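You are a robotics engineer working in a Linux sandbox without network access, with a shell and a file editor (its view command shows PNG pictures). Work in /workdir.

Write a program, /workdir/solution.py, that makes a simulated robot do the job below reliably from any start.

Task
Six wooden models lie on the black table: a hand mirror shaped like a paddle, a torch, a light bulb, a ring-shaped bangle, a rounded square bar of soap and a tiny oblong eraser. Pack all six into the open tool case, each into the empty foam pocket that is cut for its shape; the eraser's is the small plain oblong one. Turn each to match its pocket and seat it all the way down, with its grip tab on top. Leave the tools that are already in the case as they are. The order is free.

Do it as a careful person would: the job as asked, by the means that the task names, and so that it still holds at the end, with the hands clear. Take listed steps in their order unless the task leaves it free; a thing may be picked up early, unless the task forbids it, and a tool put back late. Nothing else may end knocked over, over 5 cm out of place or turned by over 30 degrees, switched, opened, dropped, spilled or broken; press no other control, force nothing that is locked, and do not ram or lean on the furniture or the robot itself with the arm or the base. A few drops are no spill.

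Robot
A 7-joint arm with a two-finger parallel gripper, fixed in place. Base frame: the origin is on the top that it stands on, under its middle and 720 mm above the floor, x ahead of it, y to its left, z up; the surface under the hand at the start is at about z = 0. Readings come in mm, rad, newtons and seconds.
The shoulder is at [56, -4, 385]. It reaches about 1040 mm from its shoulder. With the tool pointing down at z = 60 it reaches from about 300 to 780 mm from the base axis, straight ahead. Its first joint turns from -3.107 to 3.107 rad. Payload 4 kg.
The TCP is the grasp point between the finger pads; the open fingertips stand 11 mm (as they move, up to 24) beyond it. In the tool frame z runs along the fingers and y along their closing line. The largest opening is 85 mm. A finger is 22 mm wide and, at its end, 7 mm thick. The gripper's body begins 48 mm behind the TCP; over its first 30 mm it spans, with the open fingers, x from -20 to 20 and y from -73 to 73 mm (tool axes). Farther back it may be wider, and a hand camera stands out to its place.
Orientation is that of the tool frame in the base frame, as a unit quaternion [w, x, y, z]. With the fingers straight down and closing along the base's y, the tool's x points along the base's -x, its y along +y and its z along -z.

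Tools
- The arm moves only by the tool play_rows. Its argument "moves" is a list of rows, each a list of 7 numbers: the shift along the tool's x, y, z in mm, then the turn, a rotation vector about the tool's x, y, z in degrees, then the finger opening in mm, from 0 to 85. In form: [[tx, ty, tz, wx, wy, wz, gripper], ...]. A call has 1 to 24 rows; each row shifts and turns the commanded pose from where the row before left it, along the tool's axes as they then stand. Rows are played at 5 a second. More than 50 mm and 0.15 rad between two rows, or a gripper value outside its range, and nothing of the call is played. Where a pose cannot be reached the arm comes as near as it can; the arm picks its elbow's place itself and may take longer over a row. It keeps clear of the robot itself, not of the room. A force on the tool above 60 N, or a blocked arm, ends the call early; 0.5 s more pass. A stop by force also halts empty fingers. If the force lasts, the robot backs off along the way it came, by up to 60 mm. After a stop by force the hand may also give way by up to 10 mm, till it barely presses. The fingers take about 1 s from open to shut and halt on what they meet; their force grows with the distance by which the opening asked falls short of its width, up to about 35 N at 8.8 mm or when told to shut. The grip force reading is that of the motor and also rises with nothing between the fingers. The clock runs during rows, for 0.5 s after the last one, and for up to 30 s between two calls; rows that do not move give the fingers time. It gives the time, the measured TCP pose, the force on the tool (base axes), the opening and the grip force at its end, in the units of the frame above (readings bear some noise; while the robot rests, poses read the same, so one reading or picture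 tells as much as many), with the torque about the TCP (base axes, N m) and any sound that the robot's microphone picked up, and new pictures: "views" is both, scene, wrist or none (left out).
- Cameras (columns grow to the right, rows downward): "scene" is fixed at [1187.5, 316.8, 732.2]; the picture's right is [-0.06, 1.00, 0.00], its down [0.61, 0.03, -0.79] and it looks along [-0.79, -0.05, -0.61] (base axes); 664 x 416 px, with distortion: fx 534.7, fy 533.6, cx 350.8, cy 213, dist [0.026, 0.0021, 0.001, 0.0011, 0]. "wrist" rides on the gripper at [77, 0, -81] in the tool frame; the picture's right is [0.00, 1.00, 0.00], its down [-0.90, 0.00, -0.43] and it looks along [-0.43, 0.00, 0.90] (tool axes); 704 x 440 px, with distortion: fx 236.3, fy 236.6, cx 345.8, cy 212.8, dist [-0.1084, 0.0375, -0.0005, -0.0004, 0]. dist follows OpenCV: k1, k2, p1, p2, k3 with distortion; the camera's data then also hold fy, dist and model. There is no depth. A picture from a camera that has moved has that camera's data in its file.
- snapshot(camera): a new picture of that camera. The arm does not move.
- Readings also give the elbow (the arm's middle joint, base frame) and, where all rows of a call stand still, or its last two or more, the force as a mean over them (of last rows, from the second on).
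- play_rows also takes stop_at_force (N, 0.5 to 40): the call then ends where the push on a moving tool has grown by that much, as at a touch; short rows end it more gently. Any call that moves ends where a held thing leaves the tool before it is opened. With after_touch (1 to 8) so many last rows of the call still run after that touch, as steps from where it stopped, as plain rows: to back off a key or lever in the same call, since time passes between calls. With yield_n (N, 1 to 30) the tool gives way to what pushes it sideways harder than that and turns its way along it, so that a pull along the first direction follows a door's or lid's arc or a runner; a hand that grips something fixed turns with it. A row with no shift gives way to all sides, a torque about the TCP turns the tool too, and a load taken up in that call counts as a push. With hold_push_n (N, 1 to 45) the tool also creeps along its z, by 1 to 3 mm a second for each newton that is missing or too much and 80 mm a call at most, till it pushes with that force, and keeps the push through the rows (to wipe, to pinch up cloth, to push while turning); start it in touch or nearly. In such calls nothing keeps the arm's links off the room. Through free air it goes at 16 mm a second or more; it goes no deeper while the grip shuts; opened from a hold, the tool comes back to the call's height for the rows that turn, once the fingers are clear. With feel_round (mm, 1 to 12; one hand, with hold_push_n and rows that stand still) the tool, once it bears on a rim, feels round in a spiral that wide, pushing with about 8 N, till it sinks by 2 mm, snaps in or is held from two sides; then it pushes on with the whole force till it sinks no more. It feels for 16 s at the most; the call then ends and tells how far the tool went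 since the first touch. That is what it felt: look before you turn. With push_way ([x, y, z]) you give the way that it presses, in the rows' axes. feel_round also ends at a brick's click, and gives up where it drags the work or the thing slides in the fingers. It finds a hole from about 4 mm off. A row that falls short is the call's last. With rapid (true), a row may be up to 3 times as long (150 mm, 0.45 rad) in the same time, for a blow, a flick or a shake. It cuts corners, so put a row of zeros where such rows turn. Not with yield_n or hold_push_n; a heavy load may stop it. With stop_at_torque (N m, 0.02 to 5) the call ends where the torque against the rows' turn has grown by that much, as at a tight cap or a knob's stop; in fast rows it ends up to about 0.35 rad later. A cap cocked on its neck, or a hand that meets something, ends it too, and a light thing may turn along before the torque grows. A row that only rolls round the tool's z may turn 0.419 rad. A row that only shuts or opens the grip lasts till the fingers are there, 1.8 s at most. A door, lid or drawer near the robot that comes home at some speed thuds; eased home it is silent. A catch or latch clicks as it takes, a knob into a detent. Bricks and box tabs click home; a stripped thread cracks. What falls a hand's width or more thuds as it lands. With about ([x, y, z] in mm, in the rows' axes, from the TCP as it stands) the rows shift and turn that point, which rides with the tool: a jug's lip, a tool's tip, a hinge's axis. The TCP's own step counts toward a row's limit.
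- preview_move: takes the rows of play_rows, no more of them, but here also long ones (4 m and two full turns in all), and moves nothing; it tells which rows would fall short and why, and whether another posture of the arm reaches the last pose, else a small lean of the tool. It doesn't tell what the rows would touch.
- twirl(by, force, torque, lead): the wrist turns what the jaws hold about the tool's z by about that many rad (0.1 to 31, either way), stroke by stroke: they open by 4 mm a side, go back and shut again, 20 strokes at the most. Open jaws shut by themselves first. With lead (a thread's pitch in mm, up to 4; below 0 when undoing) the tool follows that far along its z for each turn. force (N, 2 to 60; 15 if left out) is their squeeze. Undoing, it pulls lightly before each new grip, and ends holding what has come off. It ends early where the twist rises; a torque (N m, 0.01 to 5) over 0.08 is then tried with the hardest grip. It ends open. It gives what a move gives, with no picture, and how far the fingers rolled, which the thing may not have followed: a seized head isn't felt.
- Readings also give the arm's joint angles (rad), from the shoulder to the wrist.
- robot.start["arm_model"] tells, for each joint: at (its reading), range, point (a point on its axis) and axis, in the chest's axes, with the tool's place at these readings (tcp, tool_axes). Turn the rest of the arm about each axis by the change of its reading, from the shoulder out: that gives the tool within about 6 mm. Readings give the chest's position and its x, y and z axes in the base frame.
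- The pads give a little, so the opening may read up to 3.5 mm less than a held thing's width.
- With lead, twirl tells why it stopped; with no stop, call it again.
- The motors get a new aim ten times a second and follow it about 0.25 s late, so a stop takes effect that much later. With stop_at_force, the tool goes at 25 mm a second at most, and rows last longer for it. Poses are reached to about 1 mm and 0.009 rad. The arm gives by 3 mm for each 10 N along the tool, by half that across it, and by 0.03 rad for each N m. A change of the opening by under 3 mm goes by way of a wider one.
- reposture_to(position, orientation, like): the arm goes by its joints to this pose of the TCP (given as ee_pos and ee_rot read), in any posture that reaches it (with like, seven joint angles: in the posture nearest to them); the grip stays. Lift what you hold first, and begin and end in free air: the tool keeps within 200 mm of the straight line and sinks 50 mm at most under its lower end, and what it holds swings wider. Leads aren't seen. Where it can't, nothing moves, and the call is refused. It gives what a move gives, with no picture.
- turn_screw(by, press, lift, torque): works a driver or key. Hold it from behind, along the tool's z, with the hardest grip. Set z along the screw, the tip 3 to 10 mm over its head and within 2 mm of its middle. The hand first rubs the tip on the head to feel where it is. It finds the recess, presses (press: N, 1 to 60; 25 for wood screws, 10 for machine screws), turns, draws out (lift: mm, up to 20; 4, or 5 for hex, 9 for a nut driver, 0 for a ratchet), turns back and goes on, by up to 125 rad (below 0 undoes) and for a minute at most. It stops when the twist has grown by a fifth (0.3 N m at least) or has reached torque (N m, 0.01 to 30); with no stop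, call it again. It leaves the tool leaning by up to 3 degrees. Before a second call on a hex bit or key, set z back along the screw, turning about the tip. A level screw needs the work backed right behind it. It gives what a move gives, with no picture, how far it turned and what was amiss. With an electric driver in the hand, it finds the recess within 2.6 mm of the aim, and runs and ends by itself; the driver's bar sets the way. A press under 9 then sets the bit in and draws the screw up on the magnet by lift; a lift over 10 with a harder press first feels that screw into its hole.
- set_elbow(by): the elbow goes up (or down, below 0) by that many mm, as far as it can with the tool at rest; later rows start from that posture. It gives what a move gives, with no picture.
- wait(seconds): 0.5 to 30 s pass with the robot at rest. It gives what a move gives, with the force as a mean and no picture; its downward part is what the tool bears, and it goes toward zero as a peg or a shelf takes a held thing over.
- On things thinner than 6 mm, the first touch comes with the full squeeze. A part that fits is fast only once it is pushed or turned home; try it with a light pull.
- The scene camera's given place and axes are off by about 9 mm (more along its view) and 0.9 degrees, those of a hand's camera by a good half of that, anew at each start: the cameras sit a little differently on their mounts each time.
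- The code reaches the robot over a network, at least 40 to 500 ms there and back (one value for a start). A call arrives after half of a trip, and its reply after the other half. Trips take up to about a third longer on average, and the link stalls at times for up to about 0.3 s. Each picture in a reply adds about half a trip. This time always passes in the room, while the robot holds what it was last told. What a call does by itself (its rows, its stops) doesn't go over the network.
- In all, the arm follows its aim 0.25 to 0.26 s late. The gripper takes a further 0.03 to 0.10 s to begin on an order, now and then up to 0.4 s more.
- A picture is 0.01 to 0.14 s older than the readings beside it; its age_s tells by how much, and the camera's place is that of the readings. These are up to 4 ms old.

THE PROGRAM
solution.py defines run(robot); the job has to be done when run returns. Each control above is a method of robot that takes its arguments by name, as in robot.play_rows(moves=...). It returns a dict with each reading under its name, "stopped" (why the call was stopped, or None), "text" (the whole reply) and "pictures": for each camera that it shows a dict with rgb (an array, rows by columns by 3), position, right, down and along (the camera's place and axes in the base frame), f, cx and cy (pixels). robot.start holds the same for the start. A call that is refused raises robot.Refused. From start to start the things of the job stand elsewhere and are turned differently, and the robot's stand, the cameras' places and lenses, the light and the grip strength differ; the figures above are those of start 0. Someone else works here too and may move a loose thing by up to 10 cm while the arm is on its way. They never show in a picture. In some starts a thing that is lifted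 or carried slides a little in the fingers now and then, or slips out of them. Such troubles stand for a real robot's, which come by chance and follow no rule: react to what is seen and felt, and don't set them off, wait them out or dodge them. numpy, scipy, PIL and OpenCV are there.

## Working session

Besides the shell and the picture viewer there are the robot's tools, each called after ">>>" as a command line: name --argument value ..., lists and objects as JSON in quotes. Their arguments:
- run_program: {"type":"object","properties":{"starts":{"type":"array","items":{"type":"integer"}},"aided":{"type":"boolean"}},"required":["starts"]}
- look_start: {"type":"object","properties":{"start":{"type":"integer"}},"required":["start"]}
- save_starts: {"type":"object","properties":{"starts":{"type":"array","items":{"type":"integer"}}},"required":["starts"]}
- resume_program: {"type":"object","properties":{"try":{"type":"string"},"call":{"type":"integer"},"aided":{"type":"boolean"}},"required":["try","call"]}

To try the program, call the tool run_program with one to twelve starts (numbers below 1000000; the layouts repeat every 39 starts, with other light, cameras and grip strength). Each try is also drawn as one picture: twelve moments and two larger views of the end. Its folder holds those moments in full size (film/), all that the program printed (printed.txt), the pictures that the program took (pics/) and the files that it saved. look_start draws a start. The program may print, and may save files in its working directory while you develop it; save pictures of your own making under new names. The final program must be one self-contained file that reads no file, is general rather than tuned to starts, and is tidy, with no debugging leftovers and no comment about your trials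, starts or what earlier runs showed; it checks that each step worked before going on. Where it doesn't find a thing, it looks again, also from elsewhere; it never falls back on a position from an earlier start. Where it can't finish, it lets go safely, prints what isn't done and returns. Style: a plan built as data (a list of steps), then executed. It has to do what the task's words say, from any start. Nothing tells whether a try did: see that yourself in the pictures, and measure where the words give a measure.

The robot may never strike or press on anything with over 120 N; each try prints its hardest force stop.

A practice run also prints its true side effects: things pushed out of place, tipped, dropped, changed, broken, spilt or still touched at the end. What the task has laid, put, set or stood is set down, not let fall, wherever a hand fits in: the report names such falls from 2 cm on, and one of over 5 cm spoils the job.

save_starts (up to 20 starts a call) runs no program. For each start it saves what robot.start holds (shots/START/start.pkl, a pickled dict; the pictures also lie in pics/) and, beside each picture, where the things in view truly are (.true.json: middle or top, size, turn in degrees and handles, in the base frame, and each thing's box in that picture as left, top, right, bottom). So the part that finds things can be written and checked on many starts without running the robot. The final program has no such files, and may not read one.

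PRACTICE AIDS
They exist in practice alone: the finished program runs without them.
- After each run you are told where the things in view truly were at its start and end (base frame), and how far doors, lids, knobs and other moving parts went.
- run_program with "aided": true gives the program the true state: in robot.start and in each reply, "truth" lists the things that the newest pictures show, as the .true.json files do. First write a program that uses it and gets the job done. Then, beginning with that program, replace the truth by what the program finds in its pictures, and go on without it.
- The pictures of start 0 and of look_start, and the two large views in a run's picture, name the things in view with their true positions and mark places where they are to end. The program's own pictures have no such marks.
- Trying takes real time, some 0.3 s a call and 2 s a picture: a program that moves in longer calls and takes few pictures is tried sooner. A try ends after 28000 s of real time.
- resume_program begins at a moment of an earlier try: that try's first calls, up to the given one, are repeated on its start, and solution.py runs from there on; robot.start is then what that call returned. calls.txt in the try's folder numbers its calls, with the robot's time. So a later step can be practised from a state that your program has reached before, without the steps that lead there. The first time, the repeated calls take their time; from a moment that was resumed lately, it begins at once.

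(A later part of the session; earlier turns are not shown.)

```bash
cd /workdir/dev; cat src/d_arm.py src/e_plan.py
```

```text
# ------------------------------------------------------------------------ kinematics and room

STAND = ((-135, -150, -50), (108, 210, 88))
POST = ((-80, 155, 0), (-80, 155, 1500), 38)
COLUMN = ((60, 0, 0), (60, 0, 385), 60)

# The workplace, in the case's frame.
TABLE = ((-730, -60), (390, 920))
CASE_BODY = ((-330, -236, 48), (354, 272, 222))
CASE_BOXES = [
    ((-330, -236, 48), (354, 272, FOAM_TOP)),
    ((-330, 254, 48), (354, 272, 222)),         # walls
    ((-330, -236, 48), (-314, 272, 222)),
    ((340, -236, 48), (354, 272, 222)),
    ((-330, -400, 215), (354, -236, 780)),      # lid
    ((-192, 265, 130), (-142, 284, 215)),       # latches
    ((168, 265, 130), (218, 284, 215)),
    ((-335, -236, -50), (-290, 275, 50)),       # trestles
    ((314, -236, -50), (359, 275, 50)),
    ((-140, 76, 200), (-80, 88, 231)),          # tabs of the packed tools
    ((-199, -74, 200), (-187, -14, 234)),
    ((-92, 149, 200), (-36, 161, 233)),
    ((193, -88, 200), (205, -26, 234)),
    ((241, -18, 200), (253, 38, 234)),
    ((400, -190, -50), (750, 845, 338)),        # shelf beyond the case
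    ((440, -190, 338), (750, 845, 520)),        # things on the shelf
    ((-380, 975, -50), (750, 1000, 520)),       # glass screen
]
CASE_STAYS = [((x, -27, 215), (x, -275, 410), 12) for x in (-311, 336)]

# Gripper body, camera and wrist as balls (x, y, z, radius) in the tool's frame, with 4 mm to spare.
HAND_BALLS = np.array(
    [(0, y, z, 25) for y in (-50, -25, 0, 25, 50) for z in (-42, -62)]
    + [(0, 0, -95, 44), (0, 0, -125, 48), (0, 0, -160, 50), (0, 0, -195, 50), (0, 0, -230, 52),
       (0, 0, -265, 56), (-45, 0, -88, 32), (-45, 0, -112, 32), (85, 0, -98, 28),
       (58, 0, -120, 22), (60, -28, -160, 29), (60, 28, -160, 29), (60, 0, -160, 29)], float)


@dataclass
class Load:
    """A model in the fingers."""
    shape: Shape
    hold: np.ndarray            # the tool's pose in the model's frame

    @property
    def points(self):
        return apply(inverse(self.hold), self.shape.cloud)


def hand_balls(gap, load=None):
    """The whole hand as balls, with the points of what it holds."""
    tip = fingertip(gap)
    finger = np.array([(x, gap / 2 + 4, tip - back, 4) for x in (-7, 7) for back in (4, 18, 32)]
                      + [(0, gap / 2 + 16, tip - 48, 18)])
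    held = [np.pad(load.points, ((0, 0), (0, 1)))] if load else []
    return np.vstack([HAND_BALLS, finger, finger * (1, -1, 1, 1), *held])


class Room:
    """Where the case and the models are, and how far points lie from all that must not be hit."""

    def __init__(self, case, models=()):
        self.case, self.models = case, dict(models)

    def without(self, *shapes):
        return Room(self.case, {shape: frame for shape, frame in self.models.items() if shape not in shapes})

    def from_things(self, points):
        local = apply(inverse(self.case), points)
        return np.min([box_distance(points, *STAND), rod_distance(points, *POST)]
                      + [box_distance(local, *box) for box in CASE_BOXES]
                      + [rod_distance(local, *rod) for rod in CASE_STAYS]
                      + [shape.distance(apply(inverse(frame), points)) for shape, frame in self.models.items()],
                      axis=0)

    def clearance(self, tools, balls):
        """For each tool pose, the least distance of the balls from the things, table and column."""
        points = carry(tools, balls[:, :3])
        distances = np.min([self.from_things(points), points[..., 2], rod_distance(points, *COLUMN)], axis=0)
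        return (distances - balls[:, 3]).min(1)

    def hides(self, eye, points):
        """Which points are hidden from an eye: on the table by the case or stand, in a pocket by the foam."""
        behind = False
        for frame, box in ((np.eye(4), STAND), (inverse(self.case), CASE_BODY)):
            origin, ends = apply(frame, eye), apply(frame, points)
            rays = ends - origin + 1e-9
            crossings = [(np.array(corner) - origin) / rays for corner in box]
            enters, leaves = np.minimum(*crossings).max(-1), np.maximum(*crossings).min(-1)
            behind = behind | (enters < leaves) & (enters < 1) & (leaves > 0)
        on_foam = origin + rays * (FOAM_TOP - origin[..., 2:]) / rays[..., 2:]
        cells = np.clip(np.round(on_foam) + 300, 0, 599).astype(int)
        sunk = (ends[..., 2] < FOAM_TOP - 2) & (pocket_map()[cells[..., 1], cells[..., 0]] == 0)
        return behind & ((box_distance(ends, *CASE_BODY) > 0) | sunk)

    def level_under(self, point):
        """The height of the foam or of the table, whichever lies under a point."""
        x, y, _ = apply(inverse(self.case), point)
        return FOAM_TOP if point[2] > 100 and box_distance(np.array([x, y, 100]), *CASE_BODY) < 0 else 0

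    def is_seated(self, shape):
        """Whether a model was last seen all the way down in its pocket, tab on top."""
        if shape not in self.models:
            return False
        frame = inverse(self.case) @ self.models[shape]
        spine = [*(shape.corners[[shape.corners[:, 0].argmin(), shape.corners[:, 0].argmax()]] * (1, 0, 1)),
                 shape.tab[:3, 3]]
        points = shape.corners if shape.axle is None else spine
        sunk = np.abs(apply(frame, points) - apply(shape.seat, points))[:, 2].max() < 4.5
        return sunk and any(np.less(difference(frame, seat), (15, 0.26)).all() for seat in shape.seats)


@cache
def pocket_map():
    """The six pockets, at one cell a mm, with the case's origin in the middle."""
    cells = np.zeros((600, 600), np.uint8)
    for shape in SHAPES:
        fill(cells, pocket_outline(shape) + 300)
    return cells


def axis_turns(axis, angles):
    cross = np.cross(np.eye(3), axis)
    angles = np.asarray(angles)[:, None, None]
    return np.eye(3) + np.sin(angles) * cross + (1 - np.cos(angles)) * (cross @ cross)


class Kinematics:
    """The arm's geometry; every method works on many postures at once."""

    SWIVELS = (0, 0.35, -0.35, 0.7, -0.7, 1.1, -1.1)
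    LINK_RADII = np.array([60, 52, 52, 60, 72, 58, 48, 48, 54, 62])

    def __init__(self, start):
        model = start["arm_model"]
        chest = pose(start["chest position"], np.array(start["chest axes"]).T)
        self.zero = np.array(model["at"])
        self.low, self.high = np.array(model["range"]).T
        self.low[3] = max(self.low[3], 0.2)     # an arm that is stretched out follows rows badly
        self.points = apply(chest, model["point"])
        self.axes = unit(np.array(model["axis"]) @ chest[:3, :3].T)
        self.tool = chest @ pose(model["tcp"], np.array(model["tool_axes"]).T)
        tools, points, _ = self.forward(np.zeros((1, 7)))
        self.upright = tools[0, :3, :3]
        self.shoulder = np.array([*points[0, 0, :2], points[0, 1, 2]])
        self.upper, self.fore, self.hand = np.diff([*points[0, 1::2, 2], tools[0, 2, 3]])

    def forward(self, joints):
        """Tool poses, and a point on each joint's axis with that axis."""
        turn, shift = np.tile(np.eye(3), (len(joints), 1, 1)), np.zeros((len(joints), 3))
        points, axes = [], []
        for point, axis, angles in zip(self.points, self.axes, (joints - self.zero).T):
            points.append(shift + turn @ point)
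            axes.append(turn @ axis)
            turn = turn @ axis_turns(axis, angles)
            shift = points[-1] - turn @ point
        frames = np.tile(np.eye(4), (len(joints), 1, 1))
        frames[:, :3, :3], frames[:, :3, 3] = turn, shift
        return frames @ self.tool, np.stack(points, 1), np.stack(axes, 1)

    def follow(self, joints, targets, rounds=6):
        """The nearby postures that reach the targets, and whether they do."""
        for count in range(rounds + 1):
            tools, points, axes = self.forward(joints)
            twist = 0.5 * np.cross(tools[:, :3, :3], targets[..., :3, :3], axis=-2).sum(-1)
            error = np.hstack([targets[..., :3, 3] - tools[:, :3, 3], 300 * twist])
            if count == rounds:
                return joints, length(error) < 1
            rates = np.concatenate([np.cross(axes, tools[:, None, :3, 3] - points), 300 * axes], 2)
            gram = rates.transpose(0, 2, 1) @ rates + 25 * np.eye(6)
            step = (rates @ np.linalg.solve(gram, error[..., None]))[..., 0]
            joints = joints + step / np.maximum(1, np.abs(step).max(1, keepdims=True) / 0.5)

    def postures(self, targets):
        """Elbow-up postures for the targets, and the index of the target that each reaches."""
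        index = np.repeat(np.arange(len(targets)), 2 * len(self.SWIVELS))
        q3, flip = np.tile(list(itertools.product(self.SWIVELS, (1, -1))), (len(targets), 1)).T
        goals = np.asarray(targets)[index]
        wrist = goals[:, :3, 3] - self.hand * goals[:, :3, 2] - self.shoulder
        bend = (length(wrist) ** 2 - self.upper ** 2 - self.fore ** 2) / (2 * self.upper * self.fore)
        q4 = np.arccos(np.clip(bend, -1, 1))
        ahead, aside = self.fore * np.sin(q4) * np.array([np.cos(q3), -np.sin(q3)])
        reach = np.sqrt(np.maximum(length(wrist[:, :2]) ** 2 - aside ** 2, 1))
        q2 = np.arctan2(reach, wrist[:, 2]) - np.arctan2(ahead, self.upper + self.fore * np.cos(q4))
        q1 = np.arctan2(wrist[:, 1], wrist[:, 0]) - np.arctan2(aside, reach)
        _, y, z = np.eye(3)
        forearm = axis_turns(z, q1) @ axis_turns(y, q2) @ axis_turns(z, -q3) @ axis_turns(y, q4)
        rest = forearm.transpose(0, 2, 1) @ goals[:, :3, :3] @ self.upright.T
        q5 = -np.arctan2(flip * rest[:, 1, 2], flip * rest[:, 0, 2])
        q6 = flip * np.arccos(np.clip(rest[:, 2, 2], -1, 1))
        q7 = -np.arctan2(flip * rest[:, 2, 1], -flip * rest[:, 2, 0])
        joints = np.stack([q1, q2, q3, q4, q5, q6, q7], 1)
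        near = (bend < 1) & (self.slack(joints) > -0.05)
        joints, good = self.follow(joints[near], goals[near], 4)
        good &= self.slack(joints) > 0.03
        return joints[good], index[near][good]

    def slack(self, joints):
        """How far the nearest joint is from its end."""
        return np.minimum(joints - self.low, self.high - joints).min(-1)

    def strain(self, joints):
        """A cost that grows near the joints' ends, near singular postures and with a swung elbow."""
        room = np.minimum(joints - self.low, self.high - joints)
        return (8 * (np.maximum(0.5 - room, 0) ** 2).sum(1) + 0.3 * joints[:, 2] ** 2
                + 8 * np.maximum(0.4 - np.abs(joints[:, 5]), 0) ** 2)

    def link_clearance(self, joints, room):
        """The least distance of the upper arm, forearm and wrist from the room."""
        _, points, _ = self.forward(joints)
        shares = np.linspace(0.2, 1, 5)[:, None]
        links = np.concatenate([points[:, [a]] + shares * (points[:, [a + 2]] - points[:, [a]])
                                for a in (1, 3)], 1)
        return (np.minimum(room.from_things(links), links[..., 2]) - self.LINK_RADII).min(1)


# ---------------------------------------------------------------------------------- planning

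STANDOFF = pose((0, 0, -55))    # from a grip back to where the hand takes its last look
HOVER = 45                      # height of a carried model over the foam or table before it is lowered


@dataclass
class Grip:
    hold: np.ndarray            # the tool's pose in the model's frame once the fingers are shut
    reach: np.ndarray           # the same before that; it differs where shutting turns the model
    width: float
    opening: float
    cost: float


@dataclass
class Transfer:
    """How a model gets from where it lies to its pocket, or to a better place on the table."""
    grip: Grip
    ready: np.ndarray           # posture before the grip
    escape: list                # shifts that lift the model clear
    goal: np.ndarray            # the model's pose at the end, in the case's frame
    hover: np.ndarray           # posture over the goal


@cache
def tab_grips(shape, twists=(0,)):
    """Grips across and along the tab, leaning about the closing line."""
    long, thick, _ = shape.tab_size
    depth = min(14, (shape.seat @ shape.tab)[2, 3] - FOAM_TOP - 1.5)
    grips = []
    for quarter, lean, twist in itertools.product(range(4), np.radians(np.arange(-35, 61, 5)), twists):
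        lengthwise = quarter % 2
        width = long if lengthwise else thick
        sunk = depth - 11 * abs(np.sin(lean))
        hold = (shape.tab @ flat_pose(0, 0, quarter * np.pi / 2) @ TOOL_DOWN
                @ pose((0, 0, 0.7 * sunk), (0, lean, 0))
                @ pose((0, 0, 0.3 * sunk / np.cos(lean) - fingertip(width))))
        fits = (shape.distance(apply(hold, HAND_BALLS[:, :3])) > HAND_BALLS[:, 3]).all()
        if fits and not (lengthwise and twist):
            cost = 1.2 * lengthwise + (1.5 if lean > 0 else 3) * lean ** 2 + 4 * abs(twist)
            grips.append(Grip(hold, turned_about(shape.tab[:3, 3], (0, 0, twist)) @ hold, width,
                              width + 26 + 25 * abs(twist), cost))
    return grips


def rise_over(goal):
    """How far above its goal a model is brought."""
    return HOVER + (FOAM_TOP - goal[2, 3] if goal[2, 3] > 100 else 0)


class Planner:
    """Chooses postures, routes, viewpoints and grips."""

    JOINT_WEIGHTS = np.array([1, 1, 0.8, 0.8, 0.6, 0.6, 0.4])

    def __init__(self, kinematics):
        self.kinematics = kinematics

    def effort(self, a, b):
        return length((a - b) * self.JOINT_WEIGHTS)

    def route(self, room, start, goal, gap, load=None):
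        """Postures from start to goal, such that even moves of the joints between them hit nothing."""
        nodes = np.vstack([start, goal, self.waypoints(start, goal)])
        ends, at_ends = self.margins(room, nodes[:2], gap, load)

        def free(joints):
            # A tight place at either end may be left and entered, on a way that widens.
            places, margins = self.margins(room, joints, gap, load)
            away = length(places[:, None] - ends)[..., None]
            wanted = np.minimum((at_ends - (2, 6, 0) + (0.08, 0.4, 0) * away).min(1), (22, 95, 0.8))
            return (margins > wanted).all(1)

        nodes = np.vstack([nodes[:2], nodes[2:][free(nodes[2:])]])
        costs, checked = self.effort(nodes[:, None], nodes) + 0.2, set()
        while len(checked) < 250:
            totals, following = dijkstra(costs, indices=1, return_predecessors=True)
            if np.isinf(totals[0]):
                break
            path = [0]
            while path[-1] != 1:
                path.append(following[path[-1]])
            for a, b in set(itertools.pairwise(path)) - checked:
                checked.add((a, b))
                if not free(np.linspace(nodes[a], nodes[b], int(costs[a, b] / 0.03))).all():
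                    costs[a, b] = costs[b, a] = 0
                    break
            else:
                return nodes[path]
        return None

    def waypoints(self, start, goal):
        """Postures above and beside the direct way."""
        seeds = np.linspace(start, goal, 4)
        sideways = [(0, 0), (90, 0), (-90, 0), (0, 90), (0, -90)]
        shifts = np.array([pose((x, y, z)) for x, y in sideways for z in (40, 130, 250, 380)])
        targets = (shifts[:, None] @ self.kinematics.forward(seeds)[0]).reshape(-1, 4, 4)
        joints, _ = self.kinematics.follow(np.tile(seeds, (len(shifts), 1)), targets)
        reared = [seeds - angle * np.eye(7)[1] for angle in (0.15, 0.35, 0.6)]
        joints = np.vstack([joints, *reared])
        return joints[self.kinematics.slack(joints) > 0.02]

    def margins(self, room, joints, gap, load):
        """The tool's places, each with the least clearance, the height over the table and how level a load is."""
        tools, balls = self.kinematics.forward(joints)[0], hand_balls(gap, load)
        clearance = np.minimum(room.clearance(tools, balls), self.kinematics.link_clearance(joints, room))
        height = (carry(tools, balls[:, :3])[..., 2] - balls[:, 3]).min(1)
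        level = tools[:, 2, :3] @ load.hold[2, :3] if load else np.ones(len(tools))
        return tools[:, :3, 3], np.column_stack([clearance, height, level])

    def viewpoints(self, room, joints, mount, point, distance, slant, earlier, margin):
        """Postures that show a point from about this distance and slant, unlike earlier views; best first."""
        sight = np.array([-np.sin(0.2), 0, np.cos(0.2)])
        turns = Rotation.from_euler("ZYX", list(itertools.product(
            np.radians(np.arange(0, 360, 22.5)), np.pi + np.array([-0.4, -0.1, 0.2, 0.5, 0.8, 1.05]),
            (-0.5, 0, 0.5)))).as_matrix()
        tools = np.array([pose(point - turn @ (mount[:3, 3] + distance * sight), turn) for turn in turns])
        tools = tools[room.clearance(tools, hand_balls(85)) > margin]
        rays = tools[:, :3, :3] @ sight
        around = point + prism(arc(0, 0, distance / 5, count=7), 0)
        costs = (3 * np.abs(np.arccos(np.clip(-rays[:, 2], -1, 1)) - slant)
                 + 6 * room.hides(carry(tools, mount[None, :3, 3]), around).mean(1))
        for view in earlier:
            costs += 2.5 * np.exp(-(length(rays - unit(point - view.eye[:3, 3])) / 0.55) ** 2)
            costs += 1.2 * np.exp(-length(tools[:, :3, 1] - view.carrier[:3, 1]) ** 2)
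        postures, index = self.kinematics.postures(tools)
        costs = costs[index] + self.kinematics.strain(postures) + 0.5 * self.effort(postures, joints)
        clear = self.kinematics.link_clearance(postures, room) > margin
        return postures[clear][np.argsort(costs[clear])]

    def stances(self, room, tools, backs, gaps):
        """For each tool pose, the best posture at the pose from which the hand glides in, and its cost."""
        costs, best = np.full(len(tools), np.inf), np.zeros((len(tools), 7))
        clear = np.zeros(len(tools), bool)
        for gap in set(gaps):
            same = np.equal(gaps, gap)
            clear[same] = np.minimum(*(room.clearance(frames[same], hand_balls(gap))
                                       for frames in (tools, backs))) > 0
        outer, index = self.kinematics.postures(backs[clear])
        index = np.flatnonzero(clear)[index]
        inner, good = self.kinematics.follow(outer, tools[index])
        links = np.minimum(*(self.kinematics.link_clearance(joints, room) for joints in (inner, outer)))
        good &= (self.kinematics.slack(inner) > 0.03) & (links > 8)
        values = (np.maximum(self.kinematics.strain(inner), self.kinematics.strain(outer))
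                  + 1.5 * ramp(links, 50, 8) ** 2 + 2 * ramp(room.clearance(tools, HAND_BALLS), 20, 0)[index] ** 2)
        for k in np.flatnonzero(good):
            if values[k] < costs[index[k]]:
                costs[index[k]], best[index[k]] = values[k], outer[k]
        return costs, best

    def picks(self, room, frame, grips):
        tools = frame @ np.array([grip.reach for grip in grips])
        costs, postures = self.stances(room, tools, tools @ STANDOFF, [grip.opening for grip in grips])
        return costs + [grip.cost for grip in grips], postures

    def places(self, room, goal, grips):
        tools = room.case @ goal @ np.array([grip.hold for grip in grips])
        return self.stances(room, tools, raised(tools, rise_over(goal)), [grip.width + 14 for grip in grips])

    def escape(self, room, shape, frame, grip, posture):
        """Shifts that lift a gripped model, out from under the case if need be, and the posture after them."""
        tool, load = frame @ grip.reach, Load(shape, grip.hold)
        balls = hand_balls(grip.width, load)
        ways = prism(arc(0, 0, 1, count=13)[:-1], 0) @ room.case[:3, :3].T
        for span in (0, 25, 50, 80, 120, 170):
            options = []
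            for way in span * ways[:12 if span else 1]:
                shifts = [np.array([0, 0, 12]), way + (0, 0, 12), way + (0, 0, HOVER)]
                track = np.vstack([np.linspace(a, b, 6) for a, b in itertools.pairwise(shifts)])
                tools = np.array([shifted(tool, shift) for shift in track])
                clearance = room.clearance(tools, balls)
                overhead = room.from_things(apply(tool, load.points) + way + (0, 0, 140)).min()
                if overhead < 12 or clearance.min() < min(clearance[0], 6) - 1:
                    continue
                joints, reached = self.kinematics.follow(np.tile(posture, (len(tools), 1)), tools, 8)
                if (reached.all() and self.kinematics.slack(joints).min() > 0
                        and self.kinematics.link_clearance(joints, room).min() > 8):
                    options.append((min(overhead, 30) + clearance.mean(), shifts, joints[-1]))
            if options:
                return max(options, key=lambda option: option[0])[1:]
        return None, None

    def transfer(self, room, shape, frame, picks, goals):
        """The easiest way, if there is one, from a pick to a goal; both come with their costs."""
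        options = []
        for goal, goal_cost in goals if picks else ():
            places = zip(*self.places(room, goal, [grip for _, _, grip in picks]))
            options += [(cost + more + goal_cost + 0.2 * self.effort(ready, hover), grip, ready, goal, hover)
                        for (cost, ready, grip), (more, hover) in zip(picks, places)
                        if np.isfinite(more + goal_cost)]
        for _, grip, ready, goal, hover in sorted(options, key=lambda option: option[0])[:12]:
            shifts, lifted = self.escape(room, shape, frame, grip, ready)
            if shifts and self.route(room, lifted, hover, grip.width, Load(shape, grip.hold)) is not None:
                return Transfer(grip, ready, shifts, goal, hover)
        return None

    def free_places(self, room, shape, frame):
        """Clear places on the table, the handiest first, each as the poses in which the model fits there."""
        spots = grid((-520, 400), (220, 740), 40, 0).reshape(-1, 3)
        points = apply(room.case, spots)
        space = np.minimum(*(room.from_things(points + (0, 0, z)) for z in (10, 60)))
        costs = (np.abs(length(points[:, :2] - self.kinematics.shoulder[:2]) - 540)
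                 + 0.3 * length(points - frame[:3, 3]) - 2 * np.minimum(space, shape.radius + 70))
        tried = []
        for spot in spots[np.argsort(costs)]:
            if all(length(spot - other) > 90 for other in tried):
                tried.append(spot)
                goals = np.array([pose(spot, (0, 0, yaw)) @ flat_pose(-shape.centre[0], 0, 0)
                                  for yaw in np.radians(np.arange(0, 360, 30))])
                clear = room.from_things(carry(room.case @ goals, shape.cloud)).min(1) > 30
                if clear.any():
                    yield goals[clear]

    def staging(self, room, shape, frame, picks):
        """A transfer to a place on the table from which one grip takes the model to its pocket."""
        onward = tab_grips(shape)
        to_seat = np.min([self.places(room, seat, onward)[0] for seat in shape.seats], axis=0)
        best = np.argsort(to_seat + [grip.cost for grip in onward])[:16]
        onward, to_seat = [onward[k] for k in best], to_seat[best]
        for goals in itertools.islice(self.free_places(room, shape, frame), 6):
            costs = [(self.picks(room, room.case @ goal, onward)[0] + to_seat).min() for goal in goals]
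            if found := self.transfer(room, shape, frame, picks, zip(goals, costs)):
                return found
        return None

    def next_transfer(self, room, shape):
        """Straight to the pocket where one grip serves both ends; else by way of the table."""
        frame, room = room.models[shape], room.without(shape)
        grips = tab_grips(shape, (0, -0.3, 0.3, -0.6, 0.6))
        picks = [pick for pick in zip(*self.picks(room, frame, grips), grips) if np.isfinite(pick[0])]
        picks.sort(key=lambda pick: pick[0])
        true = [pick for pick in picks if np.allclose(pick[2].hold, pick[2].reach)]
        return (self.transfer(room, shape, frame, true, [(seat, 0) for seat in shape.seats])
                or self.staging(room, shape, frame, picks[:40]))
```

```bash
cd /workdir/dev; cat src/f_job.py
```

```text
# --------------------------------------------------------------------------------- the robot

class Arm:
    """Drives the robot and keeps its latest reading."""

    STILL = [0.0] * 6

    def __init__(self, robot):
        self.robot, self.reading = robot, robot.start
        self.aim, self.opening = self.tool, 85      # what the tool and the fingers were last told
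        self.kinematics = Kinematics(robot.start)
        self.given_mount = inverse(self.tool) @ picture_pose(robot.start["pictures"]["wrist"])
        self.camera = Camera(self.given_mount)

    @property
    def tool(self):
        return tool_pose(self.reading)

    @property
    def joints(self):
        return np.array(self.reading["joint angles"])

    @property
    def gap(self):
        return self.reading["finger_gap"]

    def note(self, reading):
        self.reading = reading
        if reading["stopped"]:
            self.aim = self.tool
        return not reading["stopped"]

    def play(self, rows, **options):
        """Plays rows with the fingers as last told; True if nothing stopped them."""
        moves = [[*map(float, row), float(self.opening)] for row in rows]
        return self.note(self.robot.play_rows(moves=moves, **options))

    def set_fingers(self, opening):
        if opening != self.opening:
            self.opening = min(opening, 85)
            self.play([self.STILL] * 2)

    def glide(self, target, step=8, **options):
        """Moves the tool straight to a pose, by this many mm a row; True if nothing stopped it."""
        way, self.aim = inverse(self.aim) @ target, target
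        shift, turn = way[:3, 3], turn_vector(way)
        count = 1 + int(max(length(shift), 150 * length(turn)) / step)
        track = [pose(share * shift, share * turn) for share in np.linspace(0, 1, count + 1)]
        moves = [inverse(a) @ b for a, b in itertools.pairwise(track)]
        rows = [[*move[:3, 3], *np.degrees(turn_vector(move))] for move in moves] + [self.STILL]
        return all(self.play(rows[k:k + 24], **options) for k in range(0, len(rows), 24))

    def swing(self, joints):
        """Goes a short way by the joints; True if nothing stopped it."""
        tool = self.kinematics.forward(joints[None])[0][0]
        orientation = np.roll(Rotation.from_matrix(tool[:3, :3]).as_quat(), 1)
        try:
            reading = self.robot.reposture_to(position=tool[:3, 3].tolist(), orientation=orientation.tolist(),
                                              like=joints.tolist())
        except self.robot.Refused:
            return self.glide(tool, 15)
        self.aim = tool
        return self.note(reading)

    def wrist_view(self):
        self.play([self.STILL], views="wrist")
        picture = self.reading["pictures"]["wrist"]
        carrier = pose(self.reading["ee_pos"], picture_pose(picture)[:3, :3] @ self.given_mount[:3, :3].T)
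        return View(picture, self.camera, carrier, self.gap)

    def scene_view(self):
        picture = self.robot.snapshot(camera="scene")["pictures"]["scene"]
        return View(picture, Camera(np.eye(4)), picture_pose(picture))


# ----------------------------------------------------------------------------------- the job

# Places to look at, in the case's frame.
FOAM_MIDDLE = (20, 40, FOAM_TOP)
TABLE_SPOTS = [(60, 560, 0), (-40, 430, 0), (-250, 580, 0), (-470, 330, 0)]
OUTER_SPOTS = [(-520, 650, 0), (-500, 120, 0), (-200, 780, 0), (180, 760, 0), (240, 380, 0), (-200, 330, 0)]
NUDGES = [(0, 0), (0, 0), (1.5, 0), (-1.5, 0), (0, 1.5), (0, -1.5)]


class Job:
    """The steps of the job. Each raises Setback if it has not worked."""

    def __init__(self, robot):
        self.arm = Arm(robot)
        self.planner = Planner(self.arm.kinematics)
        self.room = self.load = self.transfer = self.way_back = None
        self.close_views = []
        self.lost_at = {}

    # Moving and looking

    def travel(self, goals):
        """Goes to the first of these postures to which there is a clear route."""
        routes = (self.planner.route(self.room, self.arm.joints, goal, self.arm.gap, self.load) for goal in goals)
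        route = next((route for route in routes if route is not None), None)
        if route is None:
            raise Setback("the arm finds no clear way")
        for start, end in itertools.pairwise(route):
            for joints in np.linspace(start, end, 2 + int(np.abs(end - start).max() / 0.8))[1:]:
                self.check_move(self.arm.swing(joints))

    def check_move(self, finished):
        if self.load and self.arm.gap < min(1.0, self.transfer.grip.width - 4):
            shape, self.load = self.load.shape, None
            self.lost_at[shape] = self.arm.tool[:3, 3]
            raise Setback("it slipped out of the fingers")
        if not finished:
            raise Setback(f"the arm was stopped ({self.arm.reading['stopped']})")

    def look(self, point, distance, slants, earlier=(), margin=25):
        """The earlier views and, for each slant from the vertical, a new one of the point."""
        views = list(earlier)
        for slant in slants:
            self.travel(self.planner.viewpoints(self.room, self.arm.joints, self.arm.camera.mount, point,
                                                distance, slant, views, margin)[:60:5])
            views.append(self.arm.wrist_view())
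        return views

    def take_stock(self, views, level, wanted, tipped):
        """Finds the wanted models in the views, and others that have plainly left their places."""
        for shape, frame in self.room.models.items():
            if shape not in wanted and not level and frame[2, 3] < 100:
                fit = judge(views, partial(shape_edges, shape), frame, self.room)
                if fit.seen > 0.8 and fit.score < 0.3:
                    wanted = [*wanted, shape]
        found = find_models(wanted, views, self.room, level, tipped)
        self.room.models.update(found)
        return found

    def missing(self):
        return [shape for shape in SHAPES if shape not in self.room.models]

    def unpacked(self):
        return [shape for shape in SHAPES if not (self.room and self.room.is_seated(shape))]

    # Finding the case and the models

    def spot_case(self):
        """Finds the case roughly, in the fixed camera's picture or else in the hand's."""
        for take_view in (self.arm.scene_view, self.arm.wrist_view):
            view = take_view()
            case, match = spot_case(view, flat_pose(400, 0, 0), 850, np.radians(np.arange(0, 360, 5)), 8)
            if match > 0.35:
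                case = fit_case([view], case, (20, 20, 0.1, 1e-3, 1e-3, 0.05), (10, 8, 5), SHAPES).frame
                self.room = Room(case, self.room.models if self.room else ())
                return
        raise Setback("the case is not in sight")

    def measure_case(self):
        """Measures the case from several sides, and with it the hand camera's mount and colour cast."""
        self.arm.set_fingers(85)
        views = self.look(apply(self.room.case, FOAM_MIDDLE), 380, [0.25], margin=70)
        self.room.case, match = spot_case(views[0], self.room.case, 100, np.radians(np.arange(-6, 7, 1.5)), 4)
        if match < 0.35:
            raise Setback("the hand's camera does not find the case")
        views = self.look(apply(self.room.case, FOAM_MIDDLE), 290, [0.55, 0.15, 0.55], views, margin=40)
        foam = apply(self.room.case, grid((-300, 195), (330, 240), 10, FOAM_TOP))
        red, _, blue = np.median(np.vstack([sample(view.rgb, view.project(foam))[view.shows(foam)]
                                            for view in views]), 0)
        self.arm.camera.blue_gain = red / blue
        for view in views:
            view.develop()
        for reaches in ((14, 12, 10, 8, 6), (4, 3, 2, 2)):
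            fit = fit_case(views, self.room.case, (10, 10, 1, 0.004, 0.004, 0.05), reaches, self.unpacked(),
                           mount_spread=(5, 5, 6, 0.01, 0.01, 0.01))
            self.room.case = fit.frame
        if fit.score < GOOD_FIT:
            self.arm.camera.mount = self.arm.given_mount
            raise Setback("the pockets do not match the pictures")

    def survey_table(self):
        views = []
        for count, spot in enumerate(TABLE_SPOTS + OUTER_SPOTS, 1):
            views += self.look(apply(self.room.case, spot), 430, [0.3], views[-1:])[-1:]
            if count >= len(TABLE_SPOTS) and count % 2 == 0:
                self.take_stock(views, 0, self.missing(), tipped=False)
                self.take_stock(views, 0, self.missing(), tipped=True)
                if not self.missing():
                    return

    def search(self, shape):
        """Looks for a model that is not where it was: near there first, then everywhere."""
        points = list(apply(self.room.case, [*TABLE_SPOTS, FOAM_MIDDLE, *OUTER_SPOTS]))
        if shape in self.lost_at:
            last = self.lost_at[shape]
            points = [last, *sorted(points, key=lambda point: length((point - last)[:2]))]
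        for point in points:
            if shape in self.room.models:
                return
            self.arm.set_fingers(85)
            level = self.room.level_under(point)
            self.take_stock(self.look((*point[:2], level), 370, [0.25, 0.5]), level, [shape], tipped=True)
        if shape not in self.room.models:
            raise Setback("it is nowhere to be seen")

    def inspect(self, shape):
        """Measures a model from close by."""
        point = self.lost_at[shape] = apply(self.room.models[shape], shape.centre)
        self.arm.set_fingers(85)
        self.close_views = []
        for slants in ([0.5, 0.6], [0.3]):
            self.close_views = self.look(point, 185 + 0.4 * shape.radius, slants, self.close_views)
            if shape in self.take_stock(self.close_views, self.room.level_under(point), [shape], tipped=True):
                return
        del self.room.models[shape]
        raise Setback("it is no longer where it was")

    # Moving one model

    def choose_grip(self, shape):
        self.transfer = self.planner.next_transfer(self.room, shape)
        if not self.transfer:
            raise Setback("no grip on it can be reached")

    def approach(self, shape):
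        """Brings the open fingers in front of the model and sees that it is still there."""
        self.arm.set_fingers(self.transfer.grip.opening)
        self.travel([self.transfer.ready])
        view, frame = self.arm.wrist_view(), self.room.models[shape]
        fit = fit_model(shape, [view], frame, self.room)
        if fit.score < GOOD_FIT or length(apply(fit.frame, shape.centre) - apply(frame, shape.centre)) > 5:
            raise Setback("it has been moved")
        self.room.models[shape] = fit_model(shape, [view, *self.close_views], frame, self.room).frame

    def grasp(self, shape):
        grip = self.transfer.grip
        self.check_move(self.arm.glide(self.room.models[shape] @ grip.reach, 5, stop_at_force=12))
        self.arm.set_fingers(0)
        if not max(grip.width - 6, 1) < self.arm.gap < grip.width + 3:
            width = self.arm.gap
            self.arm.set_fingers(grip.opening)
            raise Setback(f"the fingers shut to {width:.0f} mm instead of {grip.width:.0f} mm")
        self.load = Load(shape, grip.hold)
        del self.room.models[shape]

    def lift(self, shape):
        tool, shifts = self.arm.tool, self.transfer.escape
        self.way_back = None
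        for shift in shifts if shifts[-1][:2].any() else shifts[-1:]:
            self.check_move(self.arm.glide(shifted(tool, shift)))
        below = inverse(self.room.case) @ raised(self.arm.tool, -HOVER) @ inverse(self.load.hold)
        self.way_back = replace(self.transfer, goal=below, hover=self.arm.joints)
        self.measure_load(self.arm.wrist_view())

    def measure_load(self, view):
        """Sees how the model sits in the fingers, where it can only slide and swing between the pads."""
        shape, pads = self.load.shape, view.carrier @ pose((0, 0, 16))
        fits = []
        for x, z, swing in [(0, 0, 0), *itertools.product((0, -8, 8), (0, 6), (-0.2, 0.2, -0.5, 0.5))]:
            axes = pads @ pose((x, 0, z), (0, swing, 0))
            frame = axes @ inverse(pads) @ view.carrier @ inverse(self.load.hold)
            fits.append(refine([view], partial(shape_edges, shape), frame, (3, 0.7, 3, 0.012, 0.1, 0.015),
                               (12, 10, 6, 4, 3, 3), axes, self.room))
            if fits[0].score > 0.7:
                break
        fit = max(fits, key=lambda fit: fit.score)
        if fit.score > 0.4:
            self.load.hold = inverse(fit.frame) @ view.carrier
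        return fit.score > 0.4

    def carry(self, shape):
        self.travel([self.transfer.hover])

    def tool_over_goal(self, height):
        return raised(self.room.case @ self.transfer.goal @ self.load.hold, height)

    def align(self, shape):
        """Brings the model just over its goal, measuring it and the pockets in the same pictures."""
        views = []
        for _ in range(4):
            view = self.arm.wrist_view()
            self.check_move(True)
            seen = self.measure_load(view)
            view.free &= ~view.cover(shape.parts, view.carrier @ inverse(self.load.hold))
            views.append(view)
            if self.transfer.goal[2, 3] > 100:
                fit = fit_case(views, self.room.case, (1.5, 1.5, 0.2, 5e-4, 5e-4, 0.004), (6, 4, 3), self.unpacked())
                self.room.case = fit.frame
            target = self.tool_over_goal(rise_over(self.transfer.goal) - HOVER + 6)
            settled = seen and np.less(difference(self.arm.tool, target), (3, 0.04)).all()
            self.check_move(self.arm.glide(target, 5, stop_at_force=10))
            if settled:
                return
        raise Setback("it does not sit steadily in the fingers")

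    def lower(self, nudge=(0, 0)):
        """Lowers the model till it stands; True if that is all the way down."""
        seated = shifted(self.tool_over_goal(0), self.room.case[:3, :2] @ nudge)
        if any(nudge):
            self.arm.glide(raised(seated, self.arm.aim[2, 3] - seated[2, 3]))
        if self.arm.glide(raised(seated, 8), 2, stop_at_force=5):
            self.arm.glide(raised(seated, -7), 1, stop_at_force=5)
        self.check_move(True)
        return self.arm.tool[2, 3] - seated[2, 3] < 5

    def set_down(self, shape):
        for nudge in NUDGES:
            self.align(shape)
            if self.lower(nudge):
                return
            above = self.tool_over_goal(rise_over(self.transfer.goal) - HOVER + 12)
            self.check_move(self.arm.glide(raised(self.arm.aim, max(above[2, 3] - self.arm.aim[2, 3], 5))))
        raise Setback("it does not go all the way down")

    def release(self, shape):
        self.room.models[shape] = self.arm.tool @ inverse(self.load.hold)
        self.load = None
        self.arm.set_fingers(self.transfer.grip.width + 14)
        self.check_move(self.arm.glide(raised(self.arm.tool, rise_over(self.transfer.goal))))

    def confirm(self, shape):
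        """Sees from two sides how the model has come to lie."""
        frame = self.room.models[shape]
        if frame[2, 3] > 100:
            self.arm.set_fingers(85)
            views = self.look(apply(frame, shape.centre), 200, [0.5], [self.arm.wrist_view()])
            fit = fit_model(shape, views, frame, self.room)
            self.room.models[shape] = fit.frame
            if fit.score < GOOD_FIT:
                self.lost_at[shape] = self.room.models.pop(shape)[:3, 3]
            if not self.room.is_seated(shape):
                raise Setback("it is not all the way down in its pocket")

    def recover(self):
        """After a setback: sets down what is held, if possible where it came from, and backs away."""
        if self.load and self.way_back:
            self.transfer, self.way_back = self.way_back, None
            with suppress(Setback):
                self.check_move(self.arm.glide(raised(self.arm.aim, 30), stop_at_force=10))
                self.carry(self.load.shape)
        if self.load:
            drop = self.arm.tool[2, 3] - self.room.level_under(self.arm.tool[:3, 3])
            self.arm.glide(raised(self.arm.aim, -drop), 2, stop_at_force=5)
            self.release(self.load.shape)
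        elif self.room and self.room.clearance(self.arm.tool[None], hand_balls(85))[0] < 10:
            ways_out = np.array([self.arm.aim @ STANDOFF, raised(self.arm.aim, 55), self.arm.aim])
            self.arm.glide(ways_out[self.room.clearance(ways_out, hand_balls(85)).argmax()], stop_at_force=10)

    # Finishing

    def review(self):
        """Looks over the case; a model that is not as it was left counts as unpacked again."""
        self.arm.set_fingers(85)
        views = self.look(apply(self.room.case, FOAM_MIDDLE), 300, [0.15, 0.45])
        for shape in set(SHAPES) - set(self.unpacked()):
            fit = fit_model(shape, views, self.room.models[shape], self.room)
            if fit.score < GOOD_FIT or np.greater(difference(fit.frame, self.room.models[shape]), (6, 0.15)).any():
                with suppress(Setback):
                    self.confirm(shape)

    def withdraw(self):
        self.look(apply(self.room.case, (0, 200, FOAM_TOP)), 380, [0.2], margin=60)


# ---------------------------------------------------------------------------------- the plan

@dataclass
class Task:
    name: str
    steps: list
    shape: Shape = None         # the model that the steps pack
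    attempts: int = 3
    essential: bool = False     # nothing can follow if it fails


MOVE_MODEL = [Job.search, Job.inspect, Job.choose_grip, Job.approach, Job.grasp, Job.lift, Job.carry,
              Job.set_down, Job.release, Job.confirm]
PACKING = [Task(f"pack the {shape.name}", MOVE_MODEL, shape, attempts=5) for shape in SHAPES]
PLAN = [
    Task("find the case", [Job.spot_case, Job.measure_case], essential=True),
    Task("survey the table", [Job.survey_table]),
    *PACKING,
    Task("check the case", [Job.review]),
    *PACKING,                   # whatever is still not in its pocket
    Task("withdraw", [Job.withdraw]),
]


def perform(job, task):
    """Goes through a task's steps, afresh after each setback; True once it is done."""
    subject = [task.shape] if task.shape else []
    for _ in range(task.attempts):
        if task.shape and job.room.is_seated(task.shape):
            return True
        try:
            for step in task.steps:
                step(job, *subject)
            if not task.shape:
                return True
        except (Setback, job.arm.robot.Refused) as setback:
            print(f"{task.name}: {setback}")
            with suppress(Setback, job.arm.robot.Refused):
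                job.recover()
    return False


def run(robot):
    job = Job(robot)
    for task in PLAN:
        if not perform(job, task) and task.essential:
            break
    left = [shape.name for shape in job.unpacked()]
    print(f"Not packed: {', '.join(left)}." if left else "All six models are in their pockets.")
```

```bash
cd /workdir/dev; cat wrap.py lib.py rp.py sh.py t3.py; ls /workdir /workdir/runs
```

```text
# ======================================================================= development wrapper
import pickle as _pickle, time as _time, traceback as _tb
_NAMES={'mirror':'wooden hand mirror','torch':'wooden torch','soap':'wooden soap bar','eraser':'wooden eraser','bulb':'wooden light bulb','bangle':'wooden bangle'}
_MID={'mirror':18,'torch':29,'soap':19.5,'eraser':15.5,'bulb':38,'bangle':16}
_LOG=[];_TXT=[]
def _note(*a): _TXT.append(f'[{len(_LOG)-1}] '+' '.join(map(str,a)))
def _r(v,n=1): return np.round(np.asarray(v,float),n).tolist()
def _err(A,B):
    D=inverse(B)@A;return _r(np.r_[D[:3,3],np.degrees(turn_vector(D))])
def _truth(name):
    for _,_,r in _LOG[::-1]:
        if r.get('pictures'):
            return next((x for x in r.get('truth') or [] if x['name']==name),None)
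def _vs(shape,F):
    t=_truth(_NAMES[shape.name]);c=apply(F,(0,0,_MID[shape.name]))
    if not t: return f'at {_r(c,0)} yaw {np.degrees(yaw_of(F)):.0f} tilt {np.degrees(tilt_of(F)):.1f}'
    return f"est-true {_r(c-t['centre'])} yaw {(np.degrees(yaw_of(F))-t['yaw']+45)%90-45:.1f} tilt {np.degrees(tilt_of(F)):.1f}/{t['tilt']} true {t['centre']} z {t['foot_top_z']}"
class _Rec:
    def __init__(s,robot): s._r=robot;s.start=robot.start;s.Refused=robot.Refused;s._keep('start',{},robot.start)
    def _keep(s,n,k,r):
        r=dict(r);r['pictures']={c:{**{a:b for a,b in p.items() if a!='rgb'},'png':cv2.imencode('.png',np.asarray(p['rgb']))[1]} for c,p in (r.get('pictures') or {}).items()}
        _LOG.append((n,k,r))
    def __getattr__(s,n):
        def f(**k):
            try: r=getattr(s._r,n)(**k)
            except s.Refused as e:
                _LOG.append((n,k,{'refused':str(e)}));_note('REFUSED',n,e);raise
            s._keep(n,k,r)
            for l in r['text'].split('\n'):
                if 'sound' in l or 'heard' in l: _note('SOUND',l)
            if r.get('stopped'): _note('stopped',n,'touch' if 'as much as was asked' in r['stopped'] else r['stopped'],'F',r.get('wrist_force'),'gap',r.get('finger_gap'))
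            if n=='reposture_to' and np.abs(np.subtract(r['joint angles'],k['like'])).max()>.15: _note('QERR',_r(np.subtract(r['joint angles'],k['like']),2))
            return r
        return f
def _spy(name,after=None):
    g=getattr(Job,name)
    def f(job,*a,**k):
        t=_time.process_time()
        try: out=g(job,*a,**k)
        except Setback as e: _note('SETBACK',name,e);raise
        _note(name,a[0].name if a and isinstance(a[0],Shape) else '',f"t={job.arm.reading['time_s']:.0f} cpu={_time.process_time()-t:.1f}",after(job,*a) if after else '')
        return out
    f.__name__=name;setattr(Job,name,f);return f
def _case(job):
    t=_truth('mirror pocket')
    return (_err(job.room.case,flat_pose(*t['top'][:2],np.radians(t['yaw']))@flat_pose(6,96.8,0)) if t else _err(job.room.case,np.eye(4))),'mount',_err(job.arm.camera.mount,job.arm.given_mount)
def _model(job,sh): return _vs(sh,job.room.models[sh]) if sh in job.room.models else None
def _grip(job,sh):
    t=job.transfer;g=t.grip;h=inverse(sh.tab)@g.hold
    return f"w={g.width:.0f} lean={np.degrees(np.arcsin(h[2,0])):.0f} twist={difference(g.hold,g.reach)[1]:.1f} esc={_r(t.escape[-1],0)} goal={_r(t.goal[:3,3],0)} ready={_r(t.ready)} hover={_r(t.hover)}"
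_SP={'spot_case':_case,'measure_case':_case,'survey_table':lambda j:[s.name for s in j.missing()],'inspect':_model,'choose_grip':_grip,'approach':_model,
 'grasp':lambda j,s:(j.arm.gap,j.arm.reading['finger_force'],j.arm.reading['wrist_force']),
 'measure_load':lambda j,v:(_err(inverse(j.load.hold)@j.transfer.grip.hold@pose((0,0,16)),pose((0,0,16))),_vs(j.load.shape,v.carrier@inverse(j.load.hold)),j.arm.gap,round(float(_LAST[0]),2)),
 'align':lambda j,s:(_case(j)[0],round(float(_LAST[0]),2)),'lower':lambda j,*s:(_err(j.arm.tool@inverse(j.load.hold),j.room.case@j.transfer.goal),j.arm.reading['wrist_force']),
 'confirm':lambda j,s:(_model(j,s),'seat',_err(j.room.models[s],j.room.case@j.transfer.goal),round(float(_LAST[0]),2)),'recover':None,'review':None,'search':None}
_NEW={n:_spy(n,a) for n,a in _SP.items() if hasattr(Job,n)}
for _t in globals().get('PLAN',[]): _t.steps[:]=[_NEW.get(s.__name__,s) for s in _t.steps]
_LAST=[0];_refine=refine
def refine(*a,**k):
    f=_refine(*a,**k);_LAST[0]=f.score;return f
_run=run
def run(robot):
    try: _run(_Rec(robot))
    except Exception: _note(_tb.format_exc());print(_tb.format_exc()[-600:])
    finally:
        _pickle.dump(_LOG,open('log.pkl','wb'));open('notes.txt','w').write('\n'.join(_TXT)+'\n')
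import glob,pickle,time,json,os
for f in sorted(glob.glob(os.path.dirname(os.path.abspath(__file__))+'/src/*.py')): exec(compile(open(f).read(),f,'exec'))
from ld import load
from mont import mont
np.set_printoptions(suppress=True,linewidth=200,precision=2)
def err(A,B):
    D=inverse(B)@A;return np.r_[D[:3,3],np.degrees(turn_vector(D))]
def mkview(r,cam,m0):
    p=r['pictures']['wrist'];return View(p,cam,pose(r['ee_pos'],picture_pose(p)[:3,:3]@m0[:3,:3].T),r['finger_gap'])
def mount0(r): return inverse(tool_pose(r))@picture_pose(r['pictures']['wrist'])
def draw(view,edges,frame,size=(400,300),room=None,zoom=None):
    P=np.vstack([e[0] for e in edges]);u=view.project(apply(frame,P));u=np.clip(u,0,view.rgb.shape[1::-1]);c=(u.min(0)+u.max(0))/2;k=zoom or min(np.array(size)/(np.ptp(u,axis=0)*1.25+16))
    M=np.array([[k,0,size[0]/2-c[0]*k],[0,k,size[1]/2-c[1]*k]]);im=cv2.warpAffine(view.rgb.astype(np.uint8)[...,::-1],M,size,flags=cv2.INTER_CUBIC)
    for p,_,l in edges:
        W=apply(frame,p)
        for q,s in zip(view.project(W)*k+M[:,2],view.shows(W,room)): cv2.circle(im,(int(q[0]*8),int(q[1]*8)),9,(255,80,0) if not s else (0,0,255) if l=='wood' else (0,255,0),-1,cv2.LINE_AA,3)
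    return im
from lib import *
import lib,re
S={s.name:s for s in SHAPES}
NAMES={'mirror':'wooden hand mirror','torch':'wooden torch','soap':'wooden soap bar','eraser':'wooden eraser','bulb':'wooden light bulb','bangle':'wooden bangle'}
def log(run):
    L=pickle.load(open(f'../runs/{run}/log.pkl','rb'))
    for _,_,r in L:
        for p in (r.get('pictures') or {}).values(): p['rgb']=cv2.imdecode(p.pop('png'),1)
    return L
def notes(run): return [(int(m[1]),m[2]) for l in open(f'../runs/{run}/notes.txt') if (m:=re.match(r'\[(\d+)\] (.*)',l))]
from rp import *
import sys
ims=[];labs=[];C={}
for a in sys.argv[3:]:
    run,idx=a.split(':');L=C.get(run) or C.setdefault(run,log(run))
    for i in map(int,idx.split(',')): ims.append(L[i][2]['pictures']['wrist']['rgb'][:380,100:600,::-1]);labs.append(f'{run[4:]}:{i}')
mont(ims,int(sys.argv[1]),'m1.png',float(sys.argv[2]),labs)
from lib import *
from tab import truth,casepose
import sys
NAMES={'mirror':'wooden hand mirror','torch':'wooden torch','soap':'wooden soap bar','eraser':'wooden eraser','bulb':'wooden light bulb','bangle':'wooden bangle'}
def trueroom(s):
    T=truth(s);th,R,t=casepose(T)
    return Room(flat_pose(*t,th),{sh:flat_pose(*T[NAMES[sh.name]]['centre'][:2],np.radians(T[NAMES[sh.name]]['yaw']+90*(sh.name=='eraser'))) for sh in SHAPES})
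def desc(sh,g):
    h=inverse(sh.tab)@g.hold
    return f"{'E' if g.width>10 else 'S'}{np.degrees(np.arcsin(h[2,0])):.0f}"+('tw' if difference(g.hold,g.reach)[1]>.01 else '')
if __name__=='__main__':
  for s in map(int,sys.argv[1:]) if sys.argv[1:] else range(28):
    st=pickle.load(open(f'../shots/{s}/start.pkl','rb'));K=Kinematics(st);P=Planner(K);room=trueroom(s);q=np.array(st['joint angles']);m=mount0(st);out=[];t0=time.time()
    def go(goal,gap,room,load=None):
        global q
        r=P.route(room,q,goal,gap,load);q=goal
        return 'X' if r is None else str(len(r)-2)
    out.append(go(P.viewpoints(room,q,m,apply(room.case,(0,60,209)),340,.25,[],60)[0],85,room))
    for sh in SHAPES:
      for k in range(3):
        F=room.models[sh];V=P.viewpoints(room,q,m,apply(F,sh.centre),215,.55,[],25)
        a=go(V[0],85,room)
        t=P.next_transfer(room,sh)
        if t is None: out.append(sh.name[:3]+':NONE');break
        a+=go(t.ready,t.grip.opening,room)
        q=K.follow(q[None],shifted(F@t.grip.reach,t.escape[-1])[None],8)[0][0]
        a+=go(t.hover,t.grip.width,room.without(sh),Load(sh,t.grip.hold))
        room.models[sh]=room.case@t.goal
        e=length(t.escape[-1][:2])
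        out.append(f"{sh.name[:3]}:{desc(sh,t.grip)}{'>%d'%round(e) if e else ''}/{a}"+('*' if t.goal[2,3]<100 else ''))
        if t.goal[2,3]>100: break
    print(s,' '.join(out),round(time.time()-t0),flush=True)
/workdir:
dev
pics
runs
shots
solution.py
start0

/workdir/runs:
003_start19
004_start27
004_start3
004_start6
005_start0
006_start10
006_start12
006_start26
006_start4
006_start5
006_start9
```

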